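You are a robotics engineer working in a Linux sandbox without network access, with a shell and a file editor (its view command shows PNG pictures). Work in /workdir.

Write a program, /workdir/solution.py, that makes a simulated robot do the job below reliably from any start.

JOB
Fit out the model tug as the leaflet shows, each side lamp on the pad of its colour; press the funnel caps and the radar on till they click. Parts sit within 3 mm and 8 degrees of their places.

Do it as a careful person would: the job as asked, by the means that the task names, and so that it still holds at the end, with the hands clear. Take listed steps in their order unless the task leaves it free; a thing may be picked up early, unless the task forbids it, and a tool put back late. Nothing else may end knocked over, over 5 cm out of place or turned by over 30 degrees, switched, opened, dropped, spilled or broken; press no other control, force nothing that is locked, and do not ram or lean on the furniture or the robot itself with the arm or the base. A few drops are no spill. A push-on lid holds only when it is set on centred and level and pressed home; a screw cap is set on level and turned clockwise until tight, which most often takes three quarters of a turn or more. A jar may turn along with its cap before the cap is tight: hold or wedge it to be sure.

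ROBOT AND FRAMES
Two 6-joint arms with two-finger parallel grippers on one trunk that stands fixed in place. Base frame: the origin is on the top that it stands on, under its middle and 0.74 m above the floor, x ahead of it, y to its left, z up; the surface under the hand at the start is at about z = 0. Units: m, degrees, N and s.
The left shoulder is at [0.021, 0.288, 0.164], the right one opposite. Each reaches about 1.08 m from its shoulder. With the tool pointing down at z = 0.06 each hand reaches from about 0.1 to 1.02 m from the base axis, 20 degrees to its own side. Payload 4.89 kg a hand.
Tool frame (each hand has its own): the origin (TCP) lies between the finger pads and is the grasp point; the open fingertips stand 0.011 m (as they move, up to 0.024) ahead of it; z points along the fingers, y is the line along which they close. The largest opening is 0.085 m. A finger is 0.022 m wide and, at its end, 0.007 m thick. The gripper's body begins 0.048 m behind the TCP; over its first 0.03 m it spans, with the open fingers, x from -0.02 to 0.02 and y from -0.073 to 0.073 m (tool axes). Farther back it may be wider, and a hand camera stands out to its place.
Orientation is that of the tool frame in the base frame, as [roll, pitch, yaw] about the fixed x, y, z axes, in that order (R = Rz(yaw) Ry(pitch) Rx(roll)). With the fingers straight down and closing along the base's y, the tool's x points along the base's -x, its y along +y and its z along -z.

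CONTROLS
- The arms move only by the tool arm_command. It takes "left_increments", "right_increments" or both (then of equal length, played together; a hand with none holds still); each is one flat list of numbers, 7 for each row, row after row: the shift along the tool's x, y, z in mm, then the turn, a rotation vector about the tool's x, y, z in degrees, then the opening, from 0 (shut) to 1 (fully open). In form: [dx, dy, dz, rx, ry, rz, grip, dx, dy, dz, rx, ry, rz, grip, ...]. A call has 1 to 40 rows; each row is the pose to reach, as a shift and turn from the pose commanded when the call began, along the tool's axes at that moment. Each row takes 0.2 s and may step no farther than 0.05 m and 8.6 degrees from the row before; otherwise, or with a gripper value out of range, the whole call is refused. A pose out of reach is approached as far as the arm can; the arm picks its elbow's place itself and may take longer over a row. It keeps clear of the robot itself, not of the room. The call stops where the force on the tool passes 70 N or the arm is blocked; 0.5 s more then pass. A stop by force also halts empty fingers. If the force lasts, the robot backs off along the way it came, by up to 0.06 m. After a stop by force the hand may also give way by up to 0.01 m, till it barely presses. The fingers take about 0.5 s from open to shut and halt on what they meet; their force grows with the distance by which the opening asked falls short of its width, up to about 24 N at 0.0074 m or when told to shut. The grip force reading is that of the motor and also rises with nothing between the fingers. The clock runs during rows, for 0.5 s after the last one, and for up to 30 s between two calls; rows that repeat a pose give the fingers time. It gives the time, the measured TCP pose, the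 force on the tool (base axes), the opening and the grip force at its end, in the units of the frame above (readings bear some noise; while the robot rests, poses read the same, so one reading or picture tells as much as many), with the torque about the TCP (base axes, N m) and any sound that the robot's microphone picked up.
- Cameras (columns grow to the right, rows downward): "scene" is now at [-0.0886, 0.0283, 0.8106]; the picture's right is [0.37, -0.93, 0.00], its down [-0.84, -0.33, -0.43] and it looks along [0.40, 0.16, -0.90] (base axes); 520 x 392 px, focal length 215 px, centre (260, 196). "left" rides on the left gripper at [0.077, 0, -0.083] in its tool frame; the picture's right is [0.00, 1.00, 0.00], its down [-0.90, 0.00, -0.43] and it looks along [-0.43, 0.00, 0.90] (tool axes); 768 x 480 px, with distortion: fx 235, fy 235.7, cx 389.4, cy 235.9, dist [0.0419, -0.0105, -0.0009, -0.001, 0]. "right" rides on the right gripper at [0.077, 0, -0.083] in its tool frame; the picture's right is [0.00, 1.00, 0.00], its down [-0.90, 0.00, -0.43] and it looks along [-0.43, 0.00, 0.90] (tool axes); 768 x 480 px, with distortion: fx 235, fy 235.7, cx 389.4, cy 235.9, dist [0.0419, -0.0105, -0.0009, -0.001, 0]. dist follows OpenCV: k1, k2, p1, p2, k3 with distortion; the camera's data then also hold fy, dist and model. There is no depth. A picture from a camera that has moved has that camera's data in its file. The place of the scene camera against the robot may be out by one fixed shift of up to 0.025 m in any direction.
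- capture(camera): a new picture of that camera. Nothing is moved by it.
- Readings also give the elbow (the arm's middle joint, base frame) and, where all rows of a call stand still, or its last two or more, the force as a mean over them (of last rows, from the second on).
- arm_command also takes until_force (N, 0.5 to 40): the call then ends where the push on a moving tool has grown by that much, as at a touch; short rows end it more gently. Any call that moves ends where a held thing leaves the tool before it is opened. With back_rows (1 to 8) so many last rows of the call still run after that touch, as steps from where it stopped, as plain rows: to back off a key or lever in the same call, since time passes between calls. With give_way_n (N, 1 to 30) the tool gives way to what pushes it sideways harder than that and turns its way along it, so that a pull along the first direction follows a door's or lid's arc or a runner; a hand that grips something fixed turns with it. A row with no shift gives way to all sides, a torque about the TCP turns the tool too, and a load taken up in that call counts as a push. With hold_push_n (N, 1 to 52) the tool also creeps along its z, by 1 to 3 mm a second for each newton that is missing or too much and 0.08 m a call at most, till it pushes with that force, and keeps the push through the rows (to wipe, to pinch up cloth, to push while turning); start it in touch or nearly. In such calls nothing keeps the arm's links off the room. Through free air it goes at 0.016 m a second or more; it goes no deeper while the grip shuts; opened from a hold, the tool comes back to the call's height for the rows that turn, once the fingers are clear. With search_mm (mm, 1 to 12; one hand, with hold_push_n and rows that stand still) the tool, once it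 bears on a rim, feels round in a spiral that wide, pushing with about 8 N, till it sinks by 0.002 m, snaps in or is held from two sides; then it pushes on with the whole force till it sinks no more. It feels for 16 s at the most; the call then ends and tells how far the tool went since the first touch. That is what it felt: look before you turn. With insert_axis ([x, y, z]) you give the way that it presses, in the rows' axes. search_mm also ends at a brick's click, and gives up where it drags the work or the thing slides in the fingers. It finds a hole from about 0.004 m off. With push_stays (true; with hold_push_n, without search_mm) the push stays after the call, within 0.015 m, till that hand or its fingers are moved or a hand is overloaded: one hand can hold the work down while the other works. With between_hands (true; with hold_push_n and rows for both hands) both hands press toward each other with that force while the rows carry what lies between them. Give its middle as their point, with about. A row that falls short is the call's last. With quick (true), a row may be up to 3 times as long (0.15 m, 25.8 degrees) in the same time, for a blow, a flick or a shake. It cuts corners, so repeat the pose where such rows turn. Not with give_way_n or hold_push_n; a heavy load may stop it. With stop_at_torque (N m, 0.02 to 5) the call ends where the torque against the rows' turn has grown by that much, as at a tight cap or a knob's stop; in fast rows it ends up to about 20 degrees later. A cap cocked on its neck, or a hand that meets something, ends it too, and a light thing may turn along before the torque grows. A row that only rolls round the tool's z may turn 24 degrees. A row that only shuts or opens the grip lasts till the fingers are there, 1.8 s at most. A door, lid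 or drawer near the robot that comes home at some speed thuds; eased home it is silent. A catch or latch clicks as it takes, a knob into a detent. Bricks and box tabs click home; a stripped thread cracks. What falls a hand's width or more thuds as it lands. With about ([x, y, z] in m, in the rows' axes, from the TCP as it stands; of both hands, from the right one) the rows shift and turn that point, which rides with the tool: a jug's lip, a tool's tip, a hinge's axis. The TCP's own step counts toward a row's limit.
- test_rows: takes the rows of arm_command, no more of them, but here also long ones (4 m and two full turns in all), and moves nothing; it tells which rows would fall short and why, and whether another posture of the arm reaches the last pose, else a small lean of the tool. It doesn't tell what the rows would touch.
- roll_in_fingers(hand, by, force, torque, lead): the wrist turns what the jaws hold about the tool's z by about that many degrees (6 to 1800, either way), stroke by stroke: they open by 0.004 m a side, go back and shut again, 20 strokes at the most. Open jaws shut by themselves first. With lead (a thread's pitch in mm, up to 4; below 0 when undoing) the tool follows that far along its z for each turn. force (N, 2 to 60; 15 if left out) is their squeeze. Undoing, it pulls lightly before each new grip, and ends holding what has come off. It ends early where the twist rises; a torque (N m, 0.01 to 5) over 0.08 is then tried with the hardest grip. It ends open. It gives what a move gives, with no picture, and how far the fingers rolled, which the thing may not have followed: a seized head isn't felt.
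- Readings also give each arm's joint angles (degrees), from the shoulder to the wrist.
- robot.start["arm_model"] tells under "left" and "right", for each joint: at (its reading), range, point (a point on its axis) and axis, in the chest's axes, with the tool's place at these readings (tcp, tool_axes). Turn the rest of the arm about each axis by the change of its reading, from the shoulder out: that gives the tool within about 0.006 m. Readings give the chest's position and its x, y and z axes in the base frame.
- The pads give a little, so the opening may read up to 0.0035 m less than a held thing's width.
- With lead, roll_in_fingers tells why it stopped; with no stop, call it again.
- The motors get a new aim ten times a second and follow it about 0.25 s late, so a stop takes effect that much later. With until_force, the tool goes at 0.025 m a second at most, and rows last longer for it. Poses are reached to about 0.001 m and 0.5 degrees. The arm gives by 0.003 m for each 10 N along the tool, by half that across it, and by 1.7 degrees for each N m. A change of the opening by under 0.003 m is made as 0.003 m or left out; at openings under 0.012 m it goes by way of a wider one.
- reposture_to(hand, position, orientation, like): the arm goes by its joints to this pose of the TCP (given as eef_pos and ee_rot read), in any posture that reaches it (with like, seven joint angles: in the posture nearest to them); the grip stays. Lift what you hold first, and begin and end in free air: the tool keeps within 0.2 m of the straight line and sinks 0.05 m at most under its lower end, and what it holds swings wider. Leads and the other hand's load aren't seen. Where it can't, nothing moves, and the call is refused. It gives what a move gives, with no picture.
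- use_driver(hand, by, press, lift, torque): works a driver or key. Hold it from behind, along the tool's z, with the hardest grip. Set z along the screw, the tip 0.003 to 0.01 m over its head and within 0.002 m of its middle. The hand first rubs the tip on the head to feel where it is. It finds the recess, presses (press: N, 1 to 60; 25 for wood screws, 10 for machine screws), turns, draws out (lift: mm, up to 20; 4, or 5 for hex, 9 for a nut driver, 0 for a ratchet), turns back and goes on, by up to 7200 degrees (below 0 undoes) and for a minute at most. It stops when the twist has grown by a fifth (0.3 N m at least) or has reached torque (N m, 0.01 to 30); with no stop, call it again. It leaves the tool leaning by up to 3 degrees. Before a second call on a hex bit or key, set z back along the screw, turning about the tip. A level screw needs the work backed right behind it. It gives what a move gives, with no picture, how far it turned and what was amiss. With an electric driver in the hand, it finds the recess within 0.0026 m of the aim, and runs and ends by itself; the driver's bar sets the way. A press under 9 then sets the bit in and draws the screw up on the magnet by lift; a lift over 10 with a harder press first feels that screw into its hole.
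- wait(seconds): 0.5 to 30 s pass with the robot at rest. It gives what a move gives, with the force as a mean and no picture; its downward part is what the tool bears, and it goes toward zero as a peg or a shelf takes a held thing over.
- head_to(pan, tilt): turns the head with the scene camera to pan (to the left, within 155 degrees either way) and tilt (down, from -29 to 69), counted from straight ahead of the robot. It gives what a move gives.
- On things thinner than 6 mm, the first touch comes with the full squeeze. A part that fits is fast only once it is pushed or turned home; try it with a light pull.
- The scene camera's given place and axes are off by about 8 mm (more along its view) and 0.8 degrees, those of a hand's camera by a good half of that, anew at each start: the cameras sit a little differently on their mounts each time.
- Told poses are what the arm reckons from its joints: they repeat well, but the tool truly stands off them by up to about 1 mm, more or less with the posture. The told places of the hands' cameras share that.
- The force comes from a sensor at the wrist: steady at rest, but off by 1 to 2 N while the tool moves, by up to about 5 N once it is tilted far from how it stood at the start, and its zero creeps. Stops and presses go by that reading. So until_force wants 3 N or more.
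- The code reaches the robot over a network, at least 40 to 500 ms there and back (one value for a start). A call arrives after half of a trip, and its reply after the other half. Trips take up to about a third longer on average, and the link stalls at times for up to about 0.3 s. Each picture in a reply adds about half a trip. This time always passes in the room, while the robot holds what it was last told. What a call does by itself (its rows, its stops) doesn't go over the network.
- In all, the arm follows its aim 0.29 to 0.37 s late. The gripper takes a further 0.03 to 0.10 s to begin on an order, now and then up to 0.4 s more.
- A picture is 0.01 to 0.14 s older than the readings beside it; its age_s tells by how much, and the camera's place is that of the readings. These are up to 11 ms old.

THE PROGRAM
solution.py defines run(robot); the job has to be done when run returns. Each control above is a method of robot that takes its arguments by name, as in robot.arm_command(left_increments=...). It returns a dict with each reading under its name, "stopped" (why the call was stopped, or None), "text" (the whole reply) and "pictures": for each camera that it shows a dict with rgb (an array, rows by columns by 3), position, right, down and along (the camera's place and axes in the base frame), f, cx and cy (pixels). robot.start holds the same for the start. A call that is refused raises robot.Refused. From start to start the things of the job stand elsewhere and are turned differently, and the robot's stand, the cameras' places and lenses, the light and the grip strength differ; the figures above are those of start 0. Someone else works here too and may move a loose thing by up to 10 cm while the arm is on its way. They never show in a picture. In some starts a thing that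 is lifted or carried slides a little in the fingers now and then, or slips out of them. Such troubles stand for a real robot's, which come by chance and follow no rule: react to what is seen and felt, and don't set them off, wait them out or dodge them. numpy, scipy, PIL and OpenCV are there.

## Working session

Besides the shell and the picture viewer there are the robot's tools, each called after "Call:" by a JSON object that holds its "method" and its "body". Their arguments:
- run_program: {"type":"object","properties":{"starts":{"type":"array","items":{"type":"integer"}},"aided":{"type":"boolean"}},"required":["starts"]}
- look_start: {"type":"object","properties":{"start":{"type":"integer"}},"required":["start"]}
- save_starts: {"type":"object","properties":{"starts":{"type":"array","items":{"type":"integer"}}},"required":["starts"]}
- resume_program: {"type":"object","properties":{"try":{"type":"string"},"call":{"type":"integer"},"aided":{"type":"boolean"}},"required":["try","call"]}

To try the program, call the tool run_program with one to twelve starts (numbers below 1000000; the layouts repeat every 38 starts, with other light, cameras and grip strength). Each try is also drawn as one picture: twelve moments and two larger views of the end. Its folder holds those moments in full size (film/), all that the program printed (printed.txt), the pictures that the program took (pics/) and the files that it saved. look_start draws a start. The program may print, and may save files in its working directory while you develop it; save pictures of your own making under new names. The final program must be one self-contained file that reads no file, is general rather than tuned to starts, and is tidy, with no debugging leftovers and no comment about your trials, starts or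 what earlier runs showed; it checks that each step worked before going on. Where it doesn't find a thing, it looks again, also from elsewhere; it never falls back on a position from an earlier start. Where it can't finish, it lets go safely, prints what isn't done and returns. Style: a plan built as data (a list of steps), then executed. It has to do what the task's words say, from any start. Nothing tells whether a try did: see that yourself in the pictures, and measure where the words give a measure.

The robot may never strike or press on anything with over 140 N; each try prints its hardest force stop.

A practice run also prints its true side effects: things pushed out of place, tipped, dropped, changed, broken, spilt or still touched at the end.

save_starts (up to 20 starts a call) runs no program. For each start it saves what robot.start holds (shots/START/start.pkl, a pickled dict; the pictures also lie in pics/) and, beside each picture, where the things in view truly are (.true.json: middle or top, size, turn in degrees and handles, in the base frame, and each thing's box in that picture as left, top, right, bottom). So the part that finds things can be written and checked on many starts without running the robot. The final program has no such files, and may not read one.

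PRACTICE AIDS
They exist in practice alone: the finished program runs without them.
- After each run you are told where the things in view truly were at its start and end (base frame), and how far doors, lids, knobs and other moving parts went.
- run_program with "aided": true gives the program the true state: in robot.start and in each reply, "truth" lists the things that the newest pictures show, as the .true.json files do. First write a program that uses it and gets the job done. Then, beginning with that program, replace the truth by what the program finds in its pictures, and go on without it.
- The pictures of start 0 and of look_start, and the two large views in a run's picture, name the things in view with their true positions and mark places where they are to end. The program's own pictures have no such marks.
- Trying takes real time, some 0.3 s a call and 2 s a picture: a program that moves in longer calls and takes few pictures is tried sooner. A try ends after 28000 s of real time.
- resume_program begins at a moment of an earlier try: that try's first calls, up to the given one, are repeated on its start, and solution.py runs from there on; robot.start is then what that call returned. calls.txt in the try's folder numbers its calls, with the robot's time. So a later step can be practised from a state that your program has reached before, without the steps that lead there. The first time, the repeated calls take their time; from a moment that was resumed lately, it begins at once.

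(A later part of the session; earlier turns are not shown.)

View /workdir/tmp/m0.png

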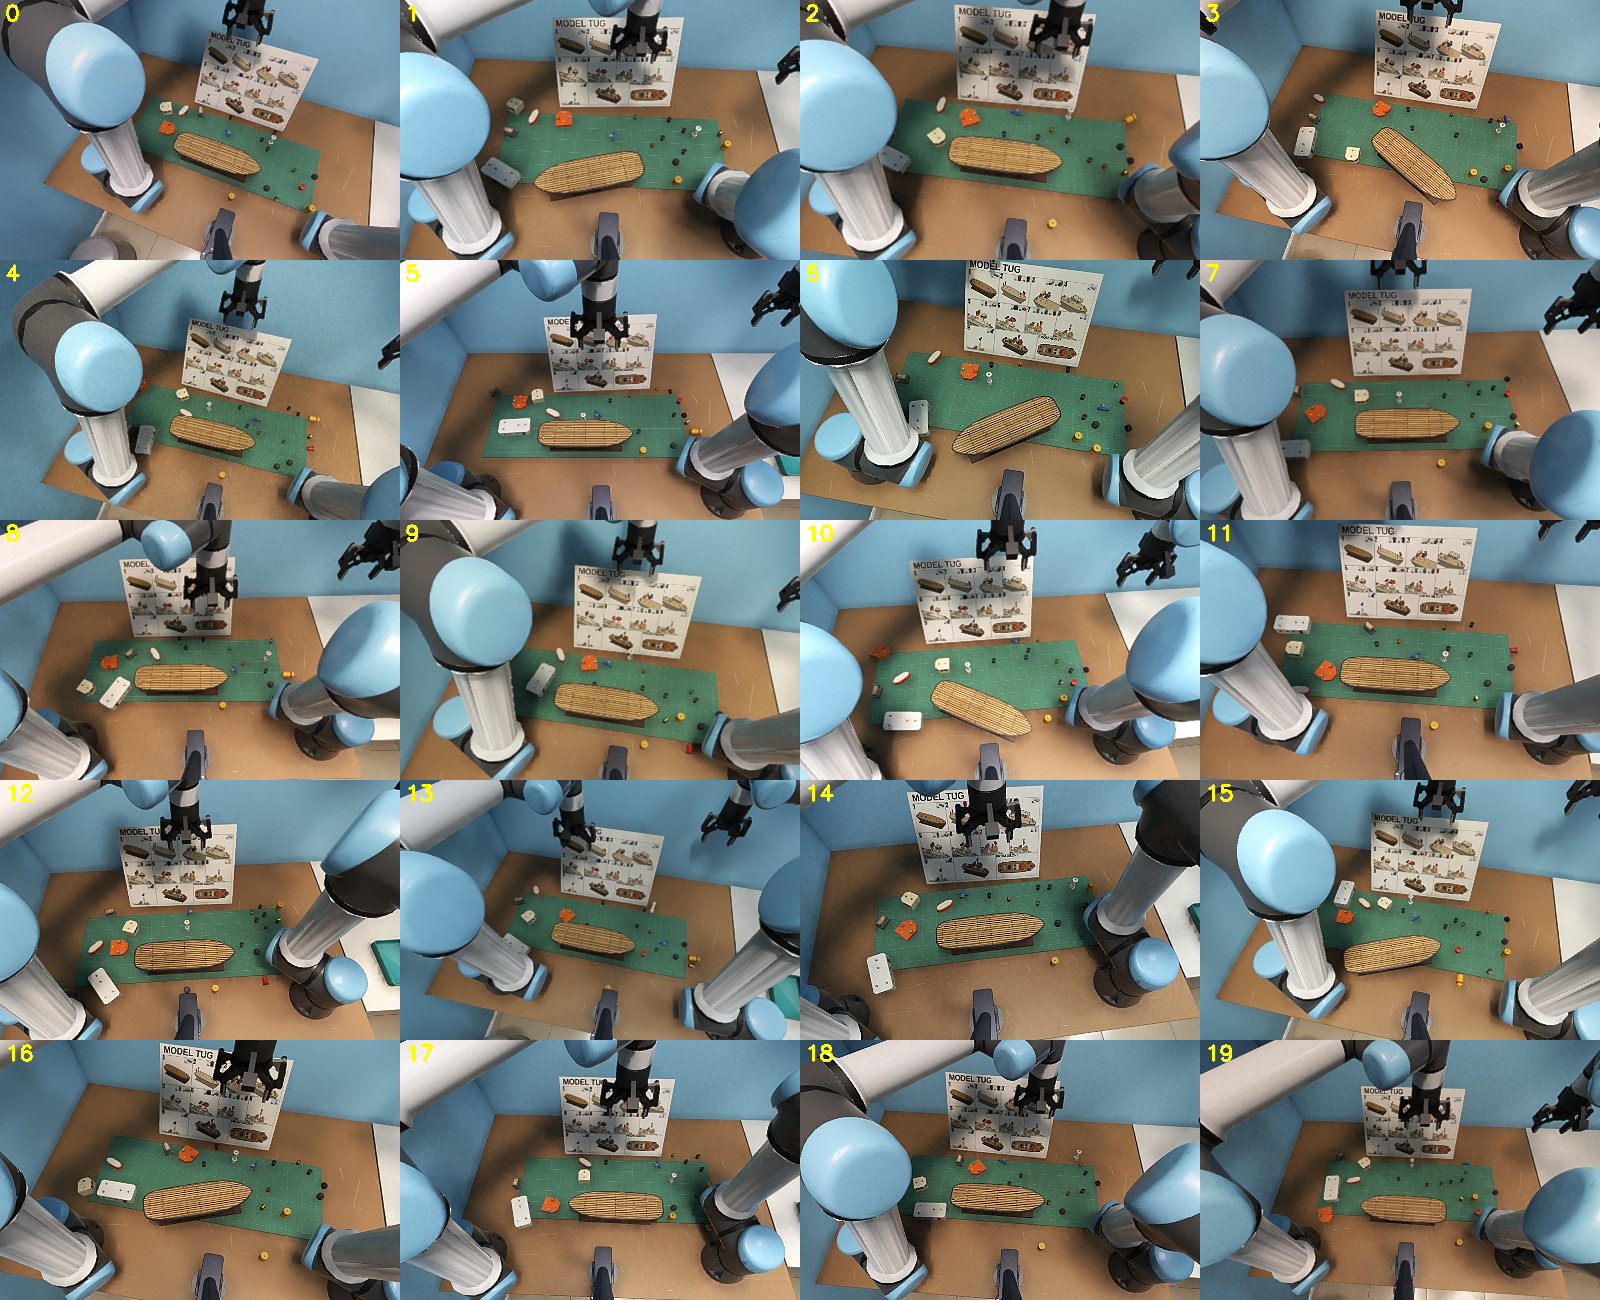

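```bash
cd /workdir; cat > lib0.py <<'EOF'
import numpy as np, cv2, pickle, json
from scipy.spatial.transform import Rotation as Ro
np.set_printoptions(precision=4,suppress=True,linewidth=200)
def Rz(a): return Ro.from_euler('z',a,degrees=True).as_matrix()
def Ry(a): return Ro.from_euler('y',a,degrees=True).as_matrix()
def Rx(a): return Ro.from_euler('x',a,degrees=True).as_matrix()
DOWN=np.diag([-1.,1,-1])
class B:
    def __init__(s,robot):
        s.r=robot; s.last=robot.start; s.grip={'left':1.,'right':1.}; s.shots=[]
    def pose(s,h):
        return np.array(s.last[h+'_eef_pos']),Ro.from_euler('xyz',s.last[h+'_ee_rot'],degrees=True).as_matrix()
    def move(s,h,p=None,R=None,grip=None,step=45,hold=1,**kw):
        p0,R0=s.pose(h)
        if p is None: p=p0
        if R is None: R=R0
        if grip is not None: s.grip[h]=grip
        d=R0.T@(np.array(p)-p0)*1000; rv=Ro.from_matrix(R0.T@R).as_rotvec(degrees=True)
        n=max(1,int(np.ceil(np.linalg.norm(d)/step)),int(np.ceil(np.linalg.norm(rv)/8)))
        rows=[]
        for i in list(range(1,n+1))+[n]*hold: rows+= [float(x) for x in list(d*i/n)+list(rv*i/n)+[s.grip[h]]]
        s.last=s.r.arm_command(**{h+'_increments':rows},**kw)
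        if s.last['stopped']: print('STOP',s.last['stopped'])
        return s.last
    def snap(s,h,tag=''):
        r=s.r.capture(camera=h)
        pic=dict(r['pictures'][h]); pic['tag']=tag; pic['hand']=h; pic['truth']=r.get('truth')
        if h!='scene': pic['tcp'],pic['R']=s.pose(h); pic['width']=s.last[h+'_grip_width']
        s.shots.append(pic); return r
    def save(s): pickle.dump(s.shots,open('shots.pkl','wb'))
EOF
cat lib0.py > solution.py; cat >> solution.py <<'EOF'
def run(robot):
    b=B(robot)
    print(robot.start.get('truth'))
    r=b.move('left',[0.35,0.1,0.33],DOWN); print(r.keys(), r['pictures'].keys()); print(r['text'])
    r=b.snap('left','over'); print(r.keys()); print(r['text'])
    Rl=Ry(-34.6)@DOWN
    cam=np.array([0.077,0,-0.083])
    n=np.array([-0.866,0,0.5]); u=np.array([0.5,0,0.866])
    for y in [0.24,0.14,0.04,-0.06]:
        for t in [0.19,0.09]:
            c=np.array([0.51,y,0])+u*t+n*0.15
            b.move('left',c-Rl@cam,Rl); b.snap('left','leaf')
    b.move('left',[0.35,0.1,0.33],DOWN)
    for p in [[0.29,0.1,0.12],[0.29,0.0,0.12],[0.29,0.2,0.12],[0.33,0.33,0.1],[0.42,0.33,0.1]]:
        b.move('left',p,Ry(15)@DOWN); b.snap('left','hull')
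    b.move('left',[0.4,0.4,0.33],DOWN)
    for p in [[0.4,-0.2,0.2],[0.4,-0.08,0.1],[0.3,-0.2,0.1]]:
        b.move('right',p,DOWN); b.snap('right','parts')
    b.save()
EOF
```

```text
(no output)
```

Call:
{"method": "run_program", "body": {"starts": [0], "aided": true}}

```text
start 0: the program ran to its end; ended at 38 s after 36 calls; force stops 0; side effects: none; picture: runs/004_start0/film.png
truly, at the start (base frame, m): tug hull middle [0.265, 0.105, 0.046], turned -90.0 degrees; wheelhouse middle [0.42, 0.4, 0.027], turned 121.0 degrees; funnel middle [0.144, 0.001, 0.024], turned 57.0 degrees; funnel middle [0.205, -0.274, 0.032], turned 25.0 degrees; wheelhouse roof middle [0.33, 0.349, 0.019], turned -90.0 degrees; mast middle [0.426, -0.08, 0.039], turned 93.0 degrees; red side lamp middle [0.34, 0.041, 0.018], turned 175.0 degrees; green side lamp middle [0.339, -0.195, 0.018], turned 112.0 degrees; towing winch middle [0.461, 0.249, 0.024], turned -68.0 degrees; work boat middle [0.44, 0.322, 0.017], turned 76.0 degrees; capstan middle [0.28, -0.236, 0.021], turned -153.0 degrees; bollard middle [0.492, 0.117, 0.007], turned -71.0 degrees; bollard middle [0.487, -0.085, 0.01], turned 88.0 degrees; bollard middle [0.426, -0.042, 0.018], turned -16.0 degrees; bollard middle [0.391, -0.075, 0.018], turned -32.0 degrees; funnel cap middle [0.229, -0.114, 0.016], turned 134.0 degrees
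truly, at the end (base frame, m): tug hull middle [0.265, 0.105, 0.046], turned -90.0 degrees; deckhouse middle [0.192, 0.488, 0.026], turned -62.0 degrees; wheelhouse middle [0.42, 0.4, 0.027], turned 121.0 degrees; funnel middle [0.144, 0.001, 0.024], turned 57.0 degrees; funnel middle [0.205, -0.274, 0.032], turned 25.0 degrees; wheelhouse roof middle [0.33, 0.349, 0.019], turned -90.0 degrees; mast middle [0.426, -0.08, 0.039], turned 93.0 degrees; searchlight middle [0.199, -0.155, 0.021], turned -176.0 degrees; red side lamp middle [0.34, 0.041, 0.018], turned 175.0 degrees; green side lamp middle [0.339, -0.195, 0.018], turned 112.0 degrees; towing winch middle [0.461, 0.249, 0.024], turned -68.0 degrees; work boat middle [0.44, 0.322, 0.017], turned 76.0 degrees; capstan middle [0.28, -0.236, 0.021], turned -153.0 degrees; bollard middle [0.492, 0.117, 0.007], turned -71.0 degrees; bollard middle [0.487, -0.085, 0.01], turned 88.0 degrees; bollard middle [0.426, -0.042, 0.018], turned -16.0 degrees
 112.0, 'tilt': 0, 'foot_top_z': [0.008, 0.028]}, {'name': 'towing winch', 'centre': [0.461, 0.249, 0.024], 'size': [0.028, 0.042, 0.032], 'yaw': -68.0, 'tilt': 0, 'foot_top_z': [0.008, 0.04]}, {'name': 'work boat', 'centre': [0.44, 0.322, 0.017], 'size': [0.024, 0.066, 0.018], 'yaw': 76.0, 'tilt': 0, 'foot_top_z': [0.008, 0.027]}, {'name': 'capstan', 'centre': [0.28, -0.236, 0.021], 'size': [0.022, 0.022, 0.025], 'yaw': -153.0, 'tilt': 0, 'foot_top_z': [0.008, 0.033]}, {'name': 'bollard', 'centre': [0.492, 0.117, 0.007], 'size': [0.016, 0.016, 0.02], 'yaw': -71.0, 'tilt': 83, 'foot_top_z': [-0.004, 0.019]}, {'name': 'bollard', 'centre': [0.487, -0.085, 0.01], 'size': [0.016, 0.016, 0.02], 'yaw': 88.0, 'tilt': 0, 'foot_top_z': [0.0, 0.02]}, {'name': 'bollard', 'centre':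 [0.426, -0.042, 0.018], 'size': [0.016, 0.016, 0.02], 'yaw': -16.0, 'tilt': 0, 'foot_top_z': [0.008, 0.028]}, {'name': 'bollard', 'centre': [0.391, -0.075, 0.018], 'size': [0.016, 0.016, 0.02], 'yaw': -32.0, 'tilt': 0, 'foot_top_z': [0.008, 0.028]}, {'name': 'funnel cap', 'centre': [0.229, -0.114, 0.016], 'size': [0.023, 0.023, 0.016], 'yaw': 134.0, 'tilt': 0, 'foot_top_z': [0.008, 0.024]}]
dict_keys(['stopped', 'text', 'clock', 'left_eef_pos', 'left_ee_rot', 'left_contact_force', 'left_torque', 'left_grip_width', 'left_grip_force', 'left_joint angles', 'left_elbow', 'right_eef_pos', 'right_ee_rot', 'right_contact_force', 'right_torque', 'right_grip_width', 'right_grip_force', 'right_joint angles', 'right_elbow', "left joints allow a turn about the tool's z of", 'chest position', 'chest axes', 'head pan, tilt', 'truth', 'pictures']) dict_keys([])
clock: 2.0
left_eef_pos: [0.3498, 0.1003, 0.3299]
left_ee_rot: [180.0, 0.0, -179.9]
left_contact_force: [0.2, 0.7, 0.0]
left_torque: [-0.1, 0.01, -0.01]
left_grip_width: 0.0851
left_grip_force: 0.1
left_joint angles: [29.7, -11.1, 0.0, 102.4, 91.3, 90.0, 29.8]
left_elbow: [-0.0141, 0.454, 0.5811]
right_eef_pos: [0.4833, -0.3736, 0.3683]
right_ee_rot: [180.0, 0.0, 180.0]
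right_contact_force: [-0.2, 0.1, -0.1]
right_torque: [-0.02, -0.02, 0.0]
right_grip_width: 0.0851
right_grip_force: 0.1
right_joint angles: [-12.1, -11.8, 0.0, 97.3, 85.6, 90.0, -12.1]
right_elbow: [-0.023, -0.3949, 0.5799]
left joints allow a turn about the tool's z of: [200.0, -140.0]
chest position: [-0.0001, -0.0, 0.164]
chest axes: [[1.0, 0.0, 0.0], [0.0, 1.0, 0.0], [0.0, 0.0, 1.0]]
head pan, tilt: [21.7, 64.4]
dict_keys(['stopped', 'text', 'taken', 'truth', 'pictures'])
taken
```

```bash
cd /workdir; ls runs/004_start0 runs/004_start0/pics; cat runs/004_start0/calls.txt | head
```

```text
runs/004_start0:
calls.txt
film
film.png
pics
printed.txt
shots.pkl
solution.py

runs/004_start0/pics:
000_left.json
000_left.png
000_right.json
000_right.png
000_scene.json
000_scene.png
002_left.json
002_left.png
004_left.json
004_left.png
007_left.json
007_left.png
009_left.json
009_left.png
011_left.json
011_left.png
014_left.json
014_left.png
016_left.json
016_left.png
018_left.json
018_left.png
021_left.json
021_left.png
024_left.json
024_left.png
027_left.json
027_left.png
029_left.json
029_left.png
031_left.json
031_left.png
034_left.json
034_left.png
037_right.json
037_right.png
040_right.json
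040_right.png
042_right.json
042_right.png
1 2.0 s arm_command
2 2.1 s capture
3 4.6 s arm_command
4 4.7 s capture
5 6.3 s arm_command
6 6.4 s capture
7 8.2 s arm_command
8 8.3 s capture
9 9.9 s arm_command
10 10.0 s capture
```

View /workdir/runs/004_start0/film.png

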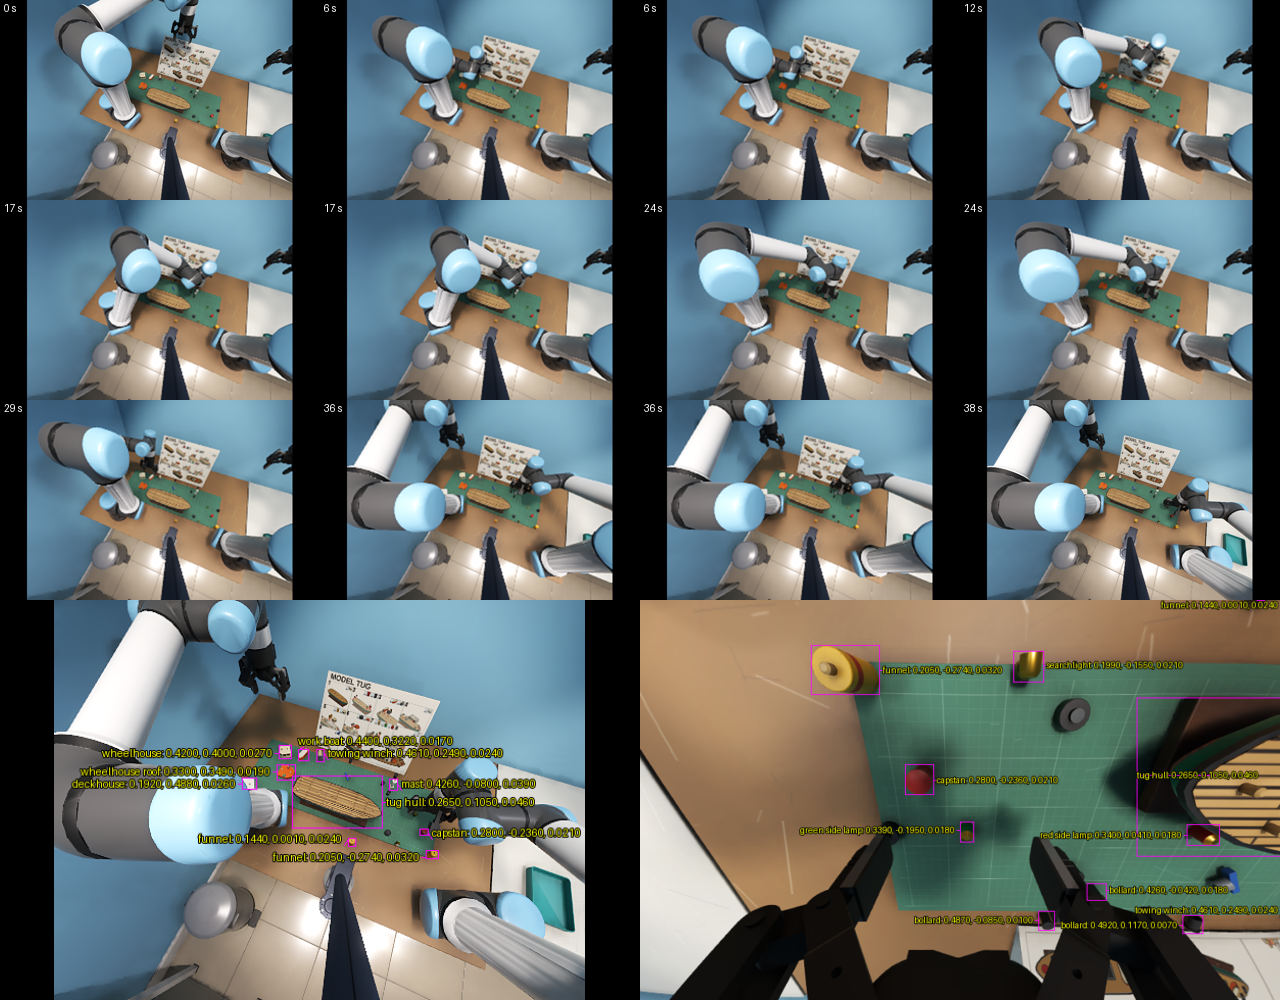

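```bash
cd /workdir; cat > tmp/leaf.py <<'EOF'
import pickle,cv2,numpy as np
S=pickle.load(open('runs/004_start0/shots.pkl','rb'))
def proj(p,P):
    d=P-p['position']; z=d@p['along']; x=d@p['right']/z; y=d@p['down']/z
    k1,k2,p1,p2,k3=p['dist']; r=x*x+y*y; f=1+k1*r+k2*r*r
    return p['f']*(x*f+2*p1*x*y+p2*(r+2*x*x))+p['cx'], p['fy']*(y*f+p1*(r+2*y*y)+2*p2*x*y)+p['cy']
u=np.array([0.5,0,0.866]); L=[s for s in S if s['tag']=='leaf']
ims=[]
k=0
for y in [0.24,0.14,0.04,-0.06]:
    for t in [0.19,0.09]:
        p=L[k]; 
        a,b=np.meshgrid(np.arange(-0.08,0.08,0.0002),np.arange(-0.10,0.05,0.0002))
        P=np.array([0.51,y,0])+u*(t-b[...,None]*1-0.05)-a[...,None]*np.array([0,1,0])
        X,Y=proj(p,P)
        im=cv2.remap(p['rgb'][...,::-1],X.astype('f4'),Y.astype('f4'),cv2.INTER_CUBIC)
        ims.append(im); k+=1
cv2.imwrite('tmp/leafA.png',np.vstack([np.hstack([ims[0],ims[2]]),np.hstack([ims[1],ims[3]])]))
cv2.imwrite('tmp/leafB.png',np.vstack([np.hstack([ims[4],ims[6]]),np.hstack([ims[5],ims[7]])]))
EOF
python3 tmp/leaf.py
```

```text
(no output)
```

View /workdir/tmp/leafA.png

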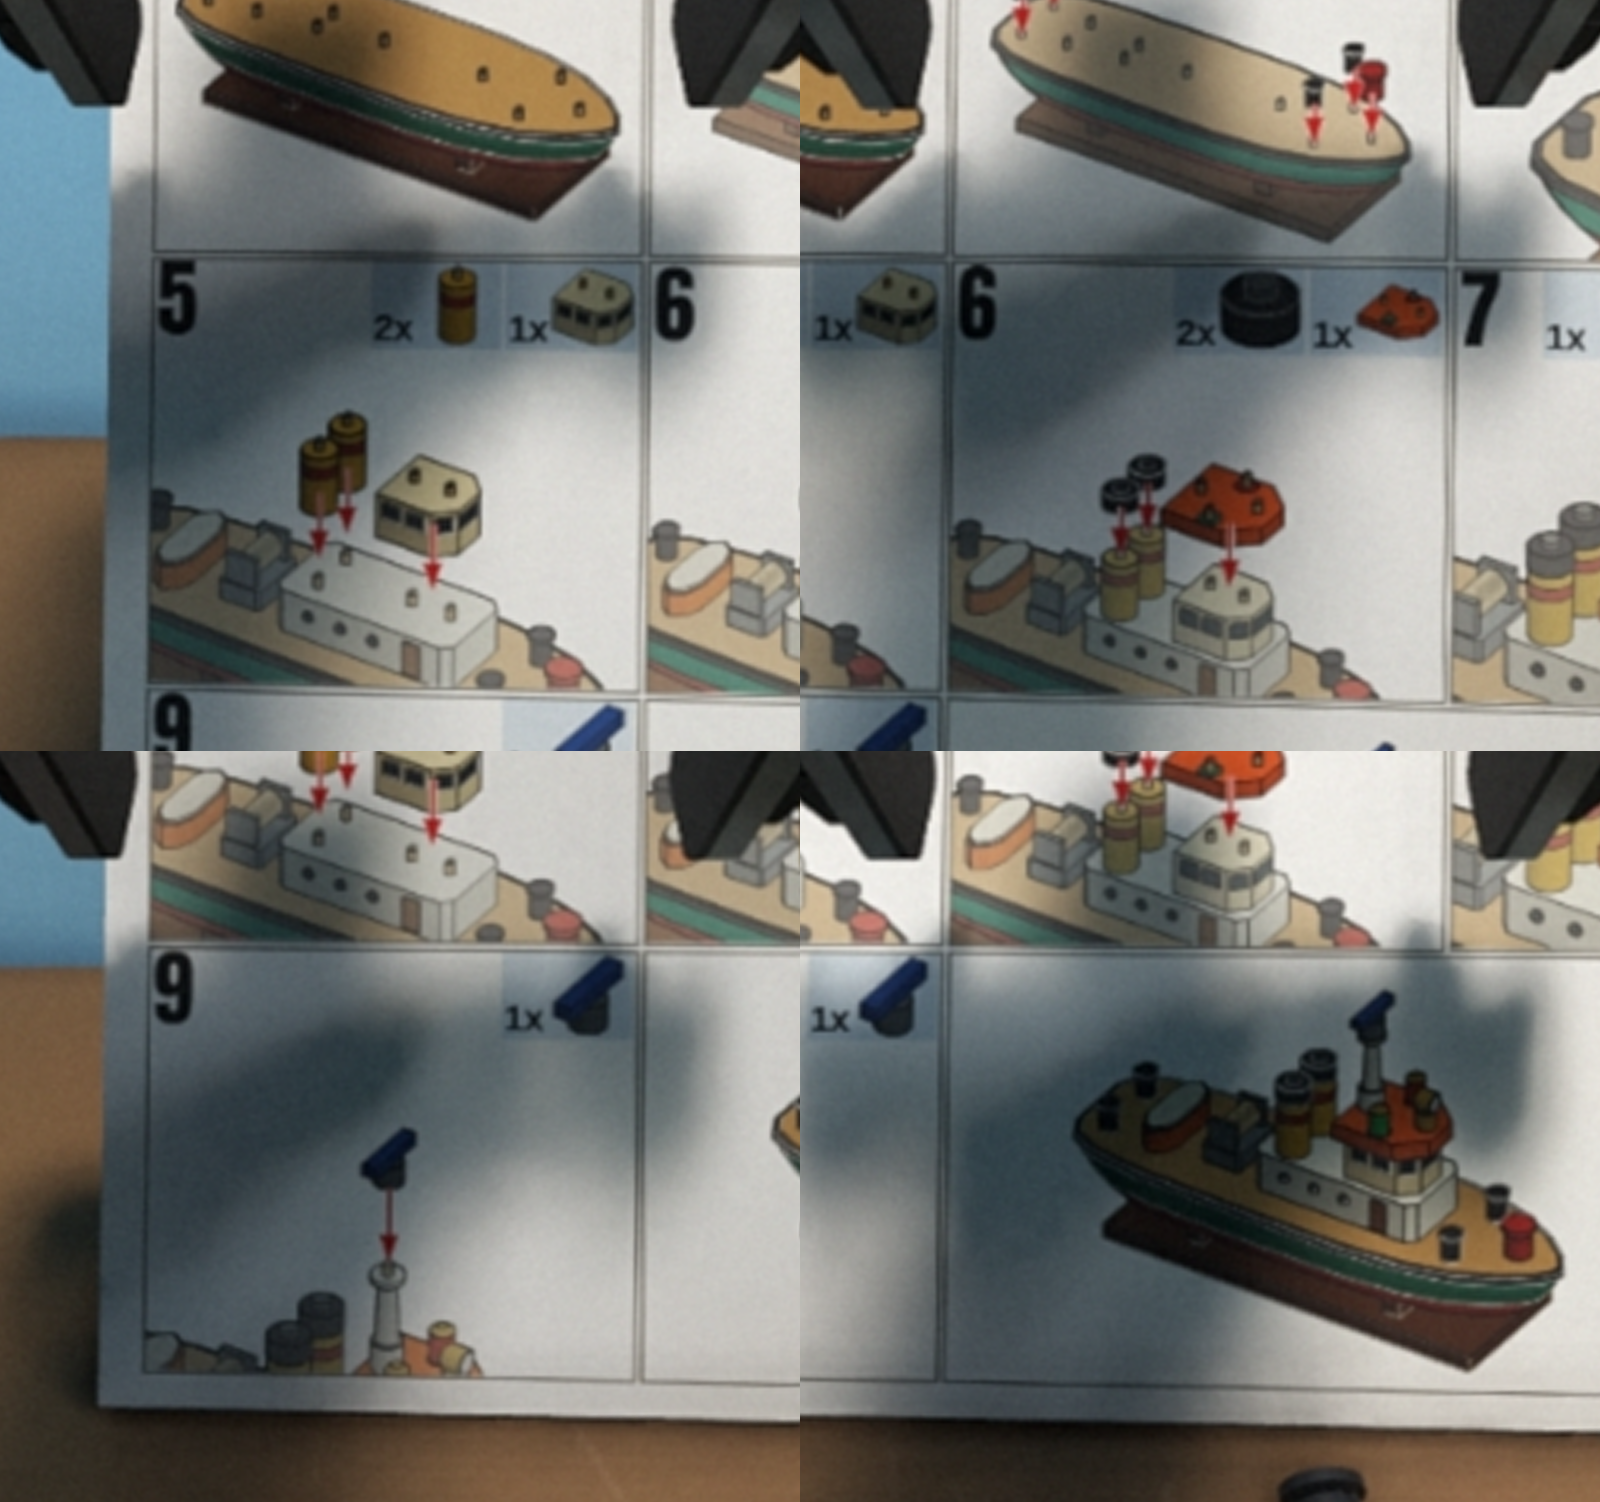

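View /workdir/tmp/leafB.png

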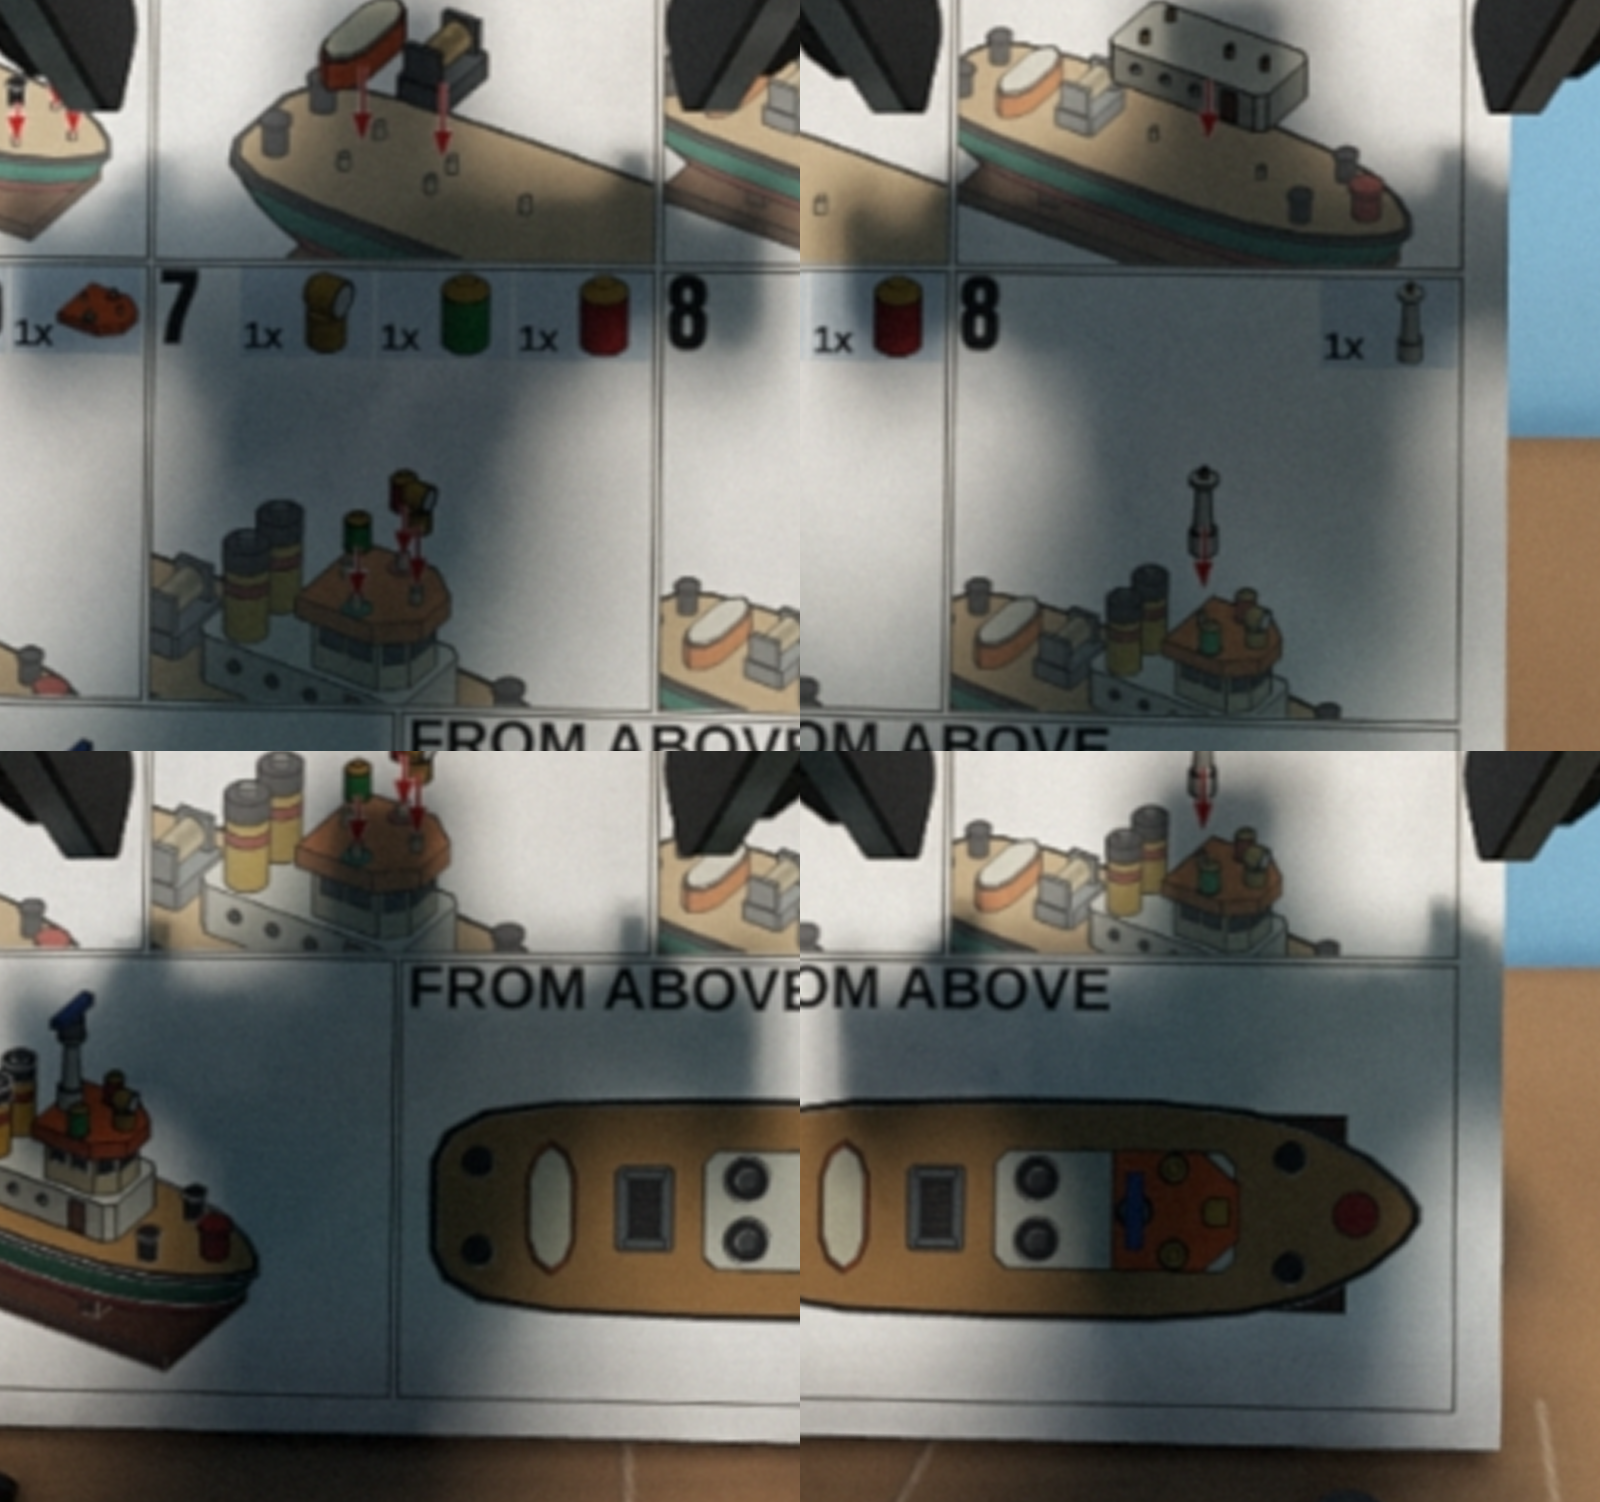

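```bash
cd /workdir; python3 -c "
import pickle,cv2,numpy as np
S=pickle.load(open('runs/004_start0/shots.pkl','rb'))
L=[s['rgb'][...,::-1] for s in S if s['tag']in('hull','parts')]
cv2.imwrite('tmp/a.png',np.vstack([np.hstack(L[0:2]),np.hstack(L[2:4])]))
cv2.imwrite('tmp/b.png',np.vstack([np.hstack(L[4:6]),np.hstack(L[6:8])]))
"
```

```text
(no output)
```

View /workdir/tmp/a.png

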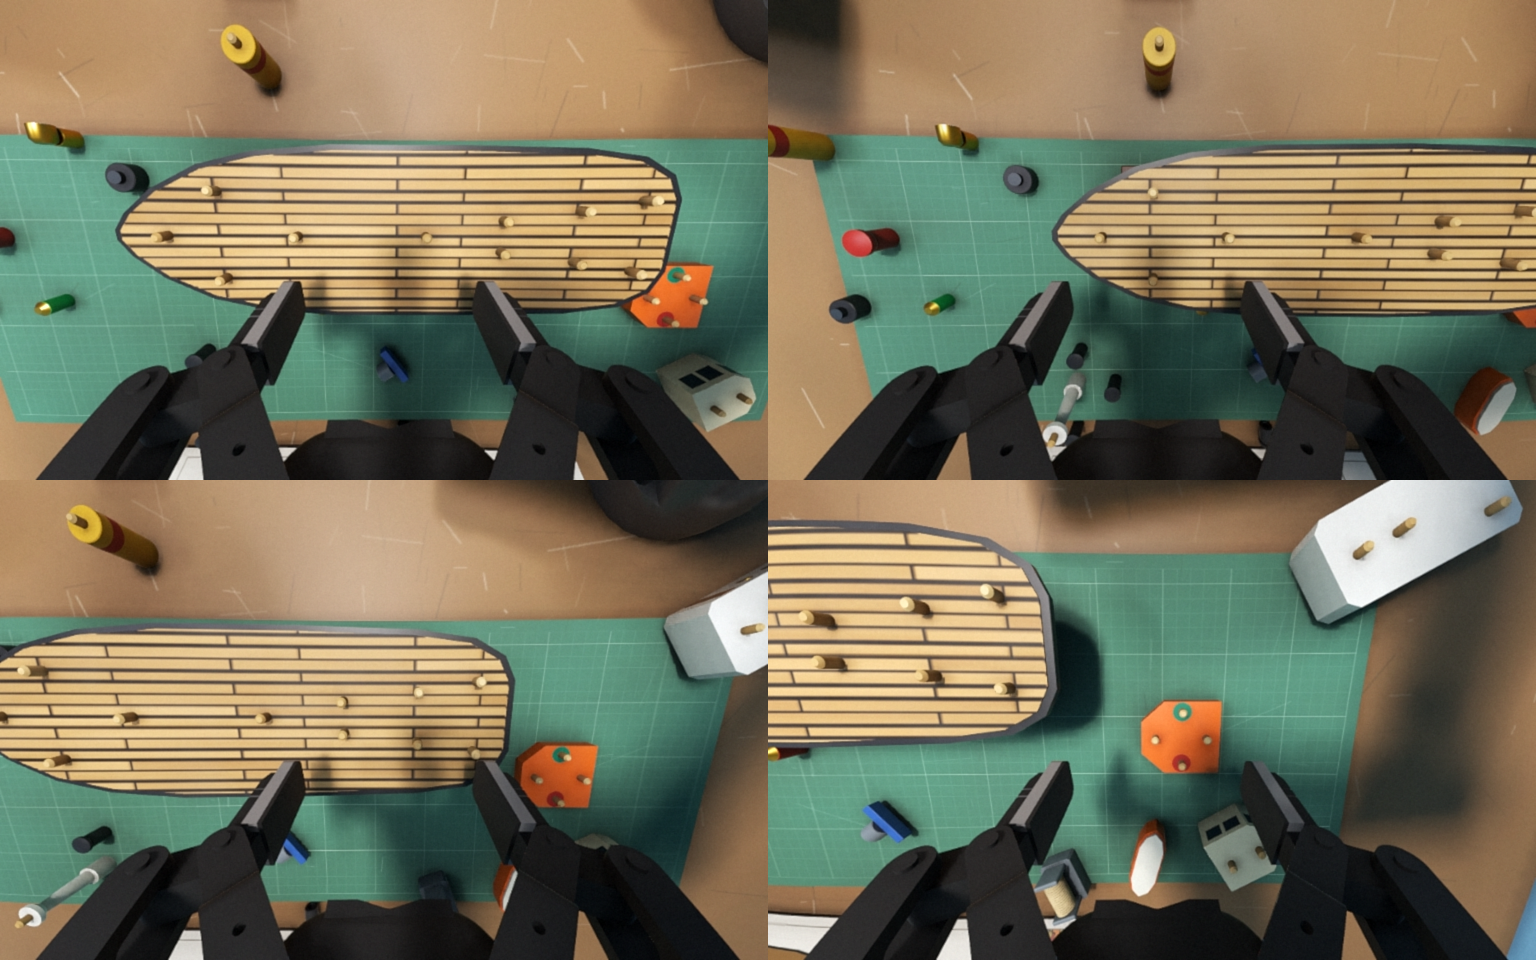

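View /workdir/tmp/b.png

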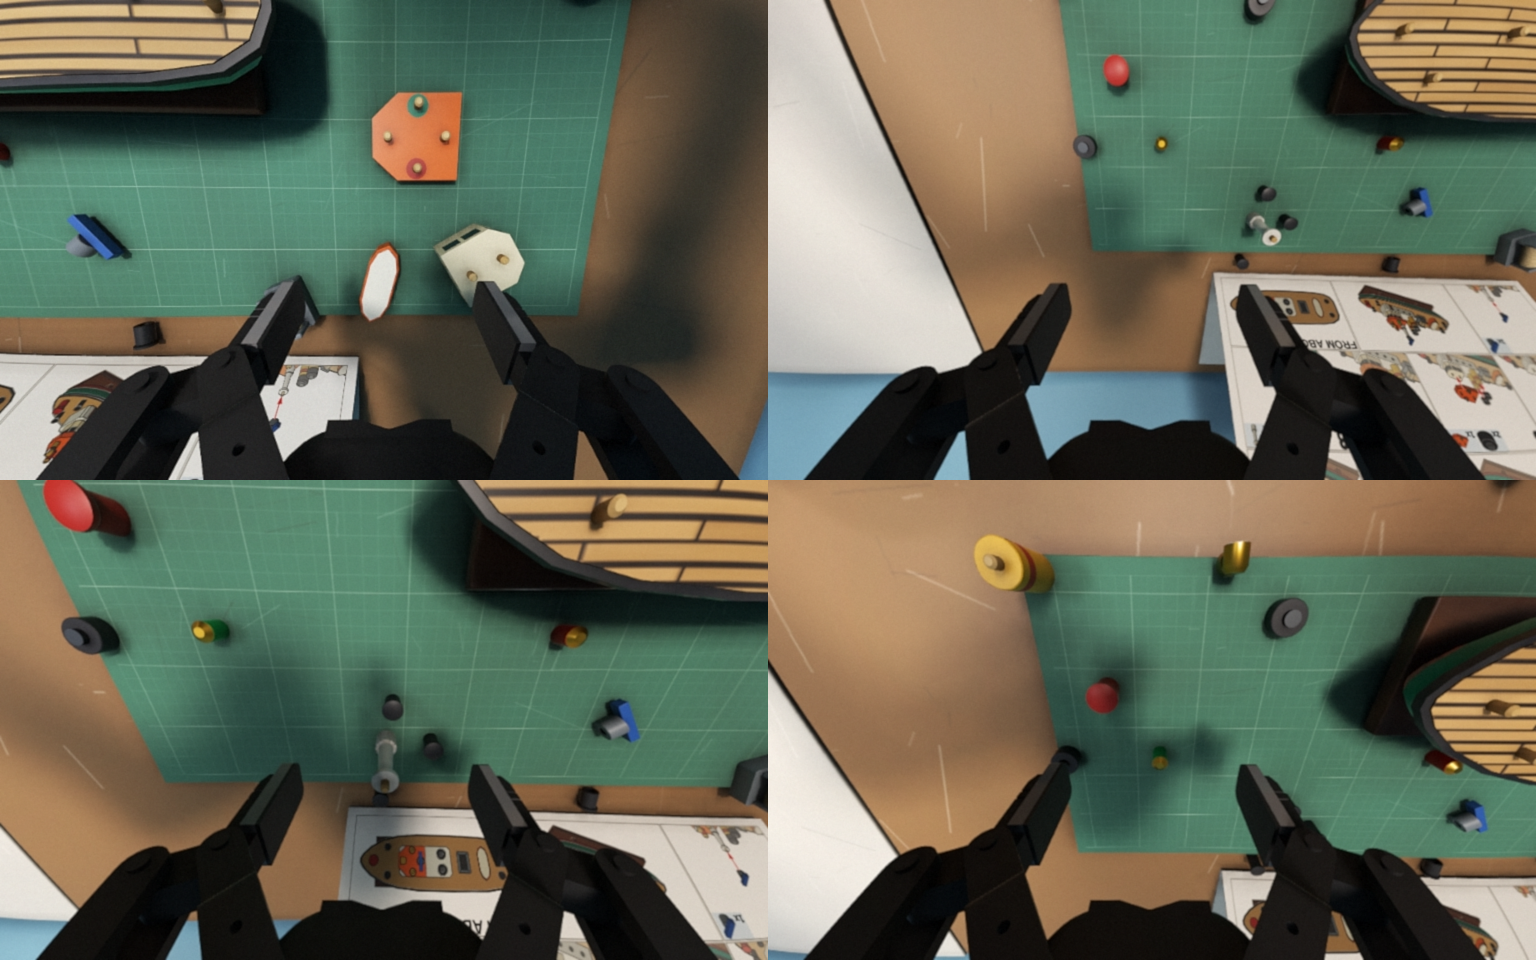

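```bash
cd /workdir; cat > tmp/truth.py <<'EOF'
import json,numpy as np
def truth(s):
    th={}
    for c in ['scene','left','right']:
        for t in json.load(open(f'/workdir/shots/{s%38}/pics/000_{c}.true.json'))['things']: th[(t['name'],tuple(t['centre']))]=t
    return list(th.values())
EOF
cd tmp; python3 -c "
from truth import *
for s in range(38):
    T=truth(s); o=[]
    for t in T:
        c=np.array(t['centre'])
        r=min(np.hypot(c[0]-0.06,abs(c[1])-0.42),9)
        if r<0.26 or c[0]<0.12: o.append(f\"{t['name']}({c[0]},{c[1]}) r{r:.2f} y{t['yaw']:.0f} t{t['tilt']}\")
    print(s,len(T),'; '.join(o))
"
```

```text
0 16 funnel(0.205,-0.274) r0.21 y25 t0
1 16 deckhouse(0.203,0.357) r0.16 y63 t0; funnel(0.205,-0.216) r0.25 y-165 t0; capstan(0.209,-0.394) r0.15 y176 t0
2 16 deckhouse(0.229,0.418) r0.17 y71 t0; funnel(0.09,-0.102) r0.32 y148 t0; searchlight(0.279,-0.316) r0.24 y-24 t0; capstan(0.224,-0.31) r0.20 y85 t0
3 16 deckhouse(0.231,0.432) r0.17 y-171 t0; wheelhouse(0.215,0.246) r0.23 y-174 t0; funnel(0.265,-0.289) r0.24 y169 t0; searchlight(0.262,-0.333) r0.22 y-25 t0
4 16 deckhouse(0.189,0.318) r0.16 y10 t7; towing winch(0.222,0.401) r0.16 y68 t0
5 16 funnel(0.301,-0.378) r0.24 y0 t90
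6 16 deckhouse(0.21,0.322) r0.18 y-163 t0; funnel(0.196,-0.233) r0.23 y-145 t0; funnel cap(0.295,-0.344) r0.25 y45 t27
7 16 deckhouse(0.21,0.355) r0.16 y91 t0; funnel(0.259,-0.304) r0.23 y74 t0; searchlight(0.266,-0.416) r0.21 y30 t0
8 16 deckhouse(0.237,0.297) r0.22 y150 t0; wheelhouse(0.26,0.412) r0.20 y-118 t0; funnel(0.306,-0.368) r0.25 y177 t90; capstan(0.22,-0.356) r0.17 y27 t84
9 16 deckhouse(0.285,0.303) r0.25 y164 t0; funnel(0.108,-0.081) r0.34 y172 t0; capstan(0.119,-0.229) r0.20 y88 t84; funnel cap(0.254,-0.331) r0.21 y-179 t0; funnel cap(0.202,-0.266) r0.21 y57 t0
10 16 deckhouse(0.19,0.273) r0.20 y-96 t13; funnel(0.151,-0.201) r0.24 y-100 t0; funnel(0.213,-0.267) r0.22 y127 t0; towing winch(0.308,0.377) r0.25 y80 t0; capstan(0.277,-0.324) r0.24 y-65 t0
11 16 wheelhouse(0.302,0.408) r0.24 y89 t0; funnel(0.072,-0.072) r0.35 y44 t0; wheelhouse roof(0.229,0.285) r0.22 y-121 t0; searchlight(0.17,-0.205) r0.24 y18 t0; work boat(0.159,0.358) r0.12 y2 t0
12 16 deckhouse(0.135,0.283) r0.16 y36 t7; funnel(0.102,-0.091) r0.33 y-167 t0; work boat(0.286,0.334) r0.24 y46 t0; capstan(0.121,-0.27) r0.16 y-83 t83
13 16 deckhouse(0.183,0.423) r0.12 y68 t8; funnel(0.289,-0.316) r0.25 y1 t90
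14 16 deckhouse(0.182,0.31) r0.16 y13 t6; funnel(0.149,-0.232) r0.21 y162 t0; searchlight(0.23,-0.434) r0.17 y-131 t0; capstan(0.278,-0.392) r0.22 y-176 t0
15 16 
16 16 deckhouse(0.24,0.35) r0.19 y-90 t0; wheelhouse(0.241,0.46) r0.19 y22 t12; funnel(0.111,-0.148) r0.28 y-64 t0; capstan(0.202,-0.324) r0.17 y136 t0
17 16 deckhouse(0.213,0.312) r0.19 y19 t0; funnel(0.208,-0.249) r0.23 y-147 t0; searchlight(0.175,-0.387) r0.12 y-87 t90; red side lamp(0.307,-0.361) r0.25 y27 t0; capstan(0.227,-0.397) r0.17 y-90 t0
18 16 deckhouse(0.213,0.304) r0.19 y-87 t0; funnel(0.109,-0.11) r0.31 y179 t0; funnel(0.2,-0.332) r0.17 y178 t0; capstan(0.24,-0.327) r0.20 y-57 t0
19 16 funnel(0.1,-0.203) r0.22 y-57 t0; wheelhouse roof(0.187,0.347) r0.15 y-163 t12; capstan(0.232,-0.29) r0.22 y32 t0
20 16 deckhouse(0.213,0.497) r0.17 y68 t7; wheelhouse roof(0.302,0.377) r0.25 y-2 t0
21 16 deckhouse(0.241,0.405) r0.18 y102 t7; wheelhouse(0.273,0.292) r0.25 y93 t0; funnel(0.205,-0.219) r0.25 y-116 t0; searchlight(0.242,-0.355) r0.19 y169 t0; capstan(0.237,-0.316) r0.21 y7 t0
22 16 deckhouse(0.157,0.246) r0.20 y-170 t0; funnel(0.104,-0.116) r0.31 y131 t0; funnel(0.223,-0.242) r0.24 y-160 t0; wheelhouse roof(0.193,0.365) r0.14 y-145 t0; searchlight(0.189,-0.381) r0.13 y-179 t0; towing winch(0.274,0.401) r0.21 y-156 t19; capstan(0.119,-0.287) r0.15 y-66 t84; bollard(0.264,-0.27) r0.25 y-115 t0
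23 16 deckhouse(0.208,0.339) r0.17 y-167 t0; funnel(0.118,-0.152) r0.27 y156 t0
24 16 deckhouse(0.192,0.337) r0.16 y-64 t9; funnel(0.05,-0.103) r0.32 y31 t0
25 16 deckhouse(0.219,0.443) r0.16 y131 t6; funnel(0.203,-0.269) r0.21 y119 t0
26 16 deckhouse(0.198,0.381) r0.14 y-99 t11
27 16 deckhouse(0.228,0.359) r0.18 y-124 t0; funnel(0.113,-0.078) r0.35 y-71 t0; searchlight(0.172,-0.25) r0.20 y146 t92
28 16 deckhouse(0.18,0.296) r0.17 y-108 t8; funnel(0.227,-0.277) r0.22 y-90 t0; funnel(0.239,-0.418) r0.18 y-5 t0; searchlight(0.318,-0.451) r0.26 y179 t90; capstan(0.167,-0.364) r0.12 y92 t85; bollard(0.296,-0.381) r0.24 y-53 t0
29 16 deckhouse(0.191,0.321) r0.16 y59 t9; funnel(0.075,-0.031) r0.39 y93 t0
30 16 deckhouse(0.246,0.289) r0.23 y153 t0; funnel(0.077,-0.083) r0.34 y-179 t0; wheelhouse roof(0.298,0.418) r0.24 y112 t0; capstan(0.202,-0.324) r0.17 y38 t0
31 16 deckhouse(0.244,0.311) r0.21 y9 t0; funnel(0.103,-0.174) r0.25 y3 t0; funnel(0.196,-0.273) r0.20 y151 t0; funnel cap(0.215,-0.228) r0.25 y-154 t0
32 16 deckhouse(0.226,0.306) r0.20 y138 t0; funnel(0.254,-0.256) r0.25 y7 t0; searchlight(0.29,-0.343) r0.24 y162 t0
33 16 capstan(0.214,-0.253) r0.23 y-78 t0
34 16 funnel(0.261,-0.287) r0.24 y124 t0; wheelhouse roof(0.276,0.398) r0.22 y64 t0; work boat(0.19,0.39) r0.13 y28 t0
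35 16 deckhouse(0.223,0.349) r0.18 y-74 t0; funnel(0.096,-0.048) r0.37 y8 t0; funnel(0.236,-0.295) r0.22 y126 t0
36 16 deckhouse(0.22,0.421) r0.16 y-104 t0; funnel(0.105,-0.024) r0.40 y6 t0; funnel(0.252,-0.279) r0.24 y-176 t0
37 16 deckhouse(0.186,0.293) r0.18 y149 t7; funnel(0.159,-0.249) r0.20 y90 t90; funnel(0.158,-0.335) r0.13 y88 t90; capstan(0.255,-0.407) r0.20 y142 t0; bollard(0.294,-0.332) r0.25 y-163 t0
```

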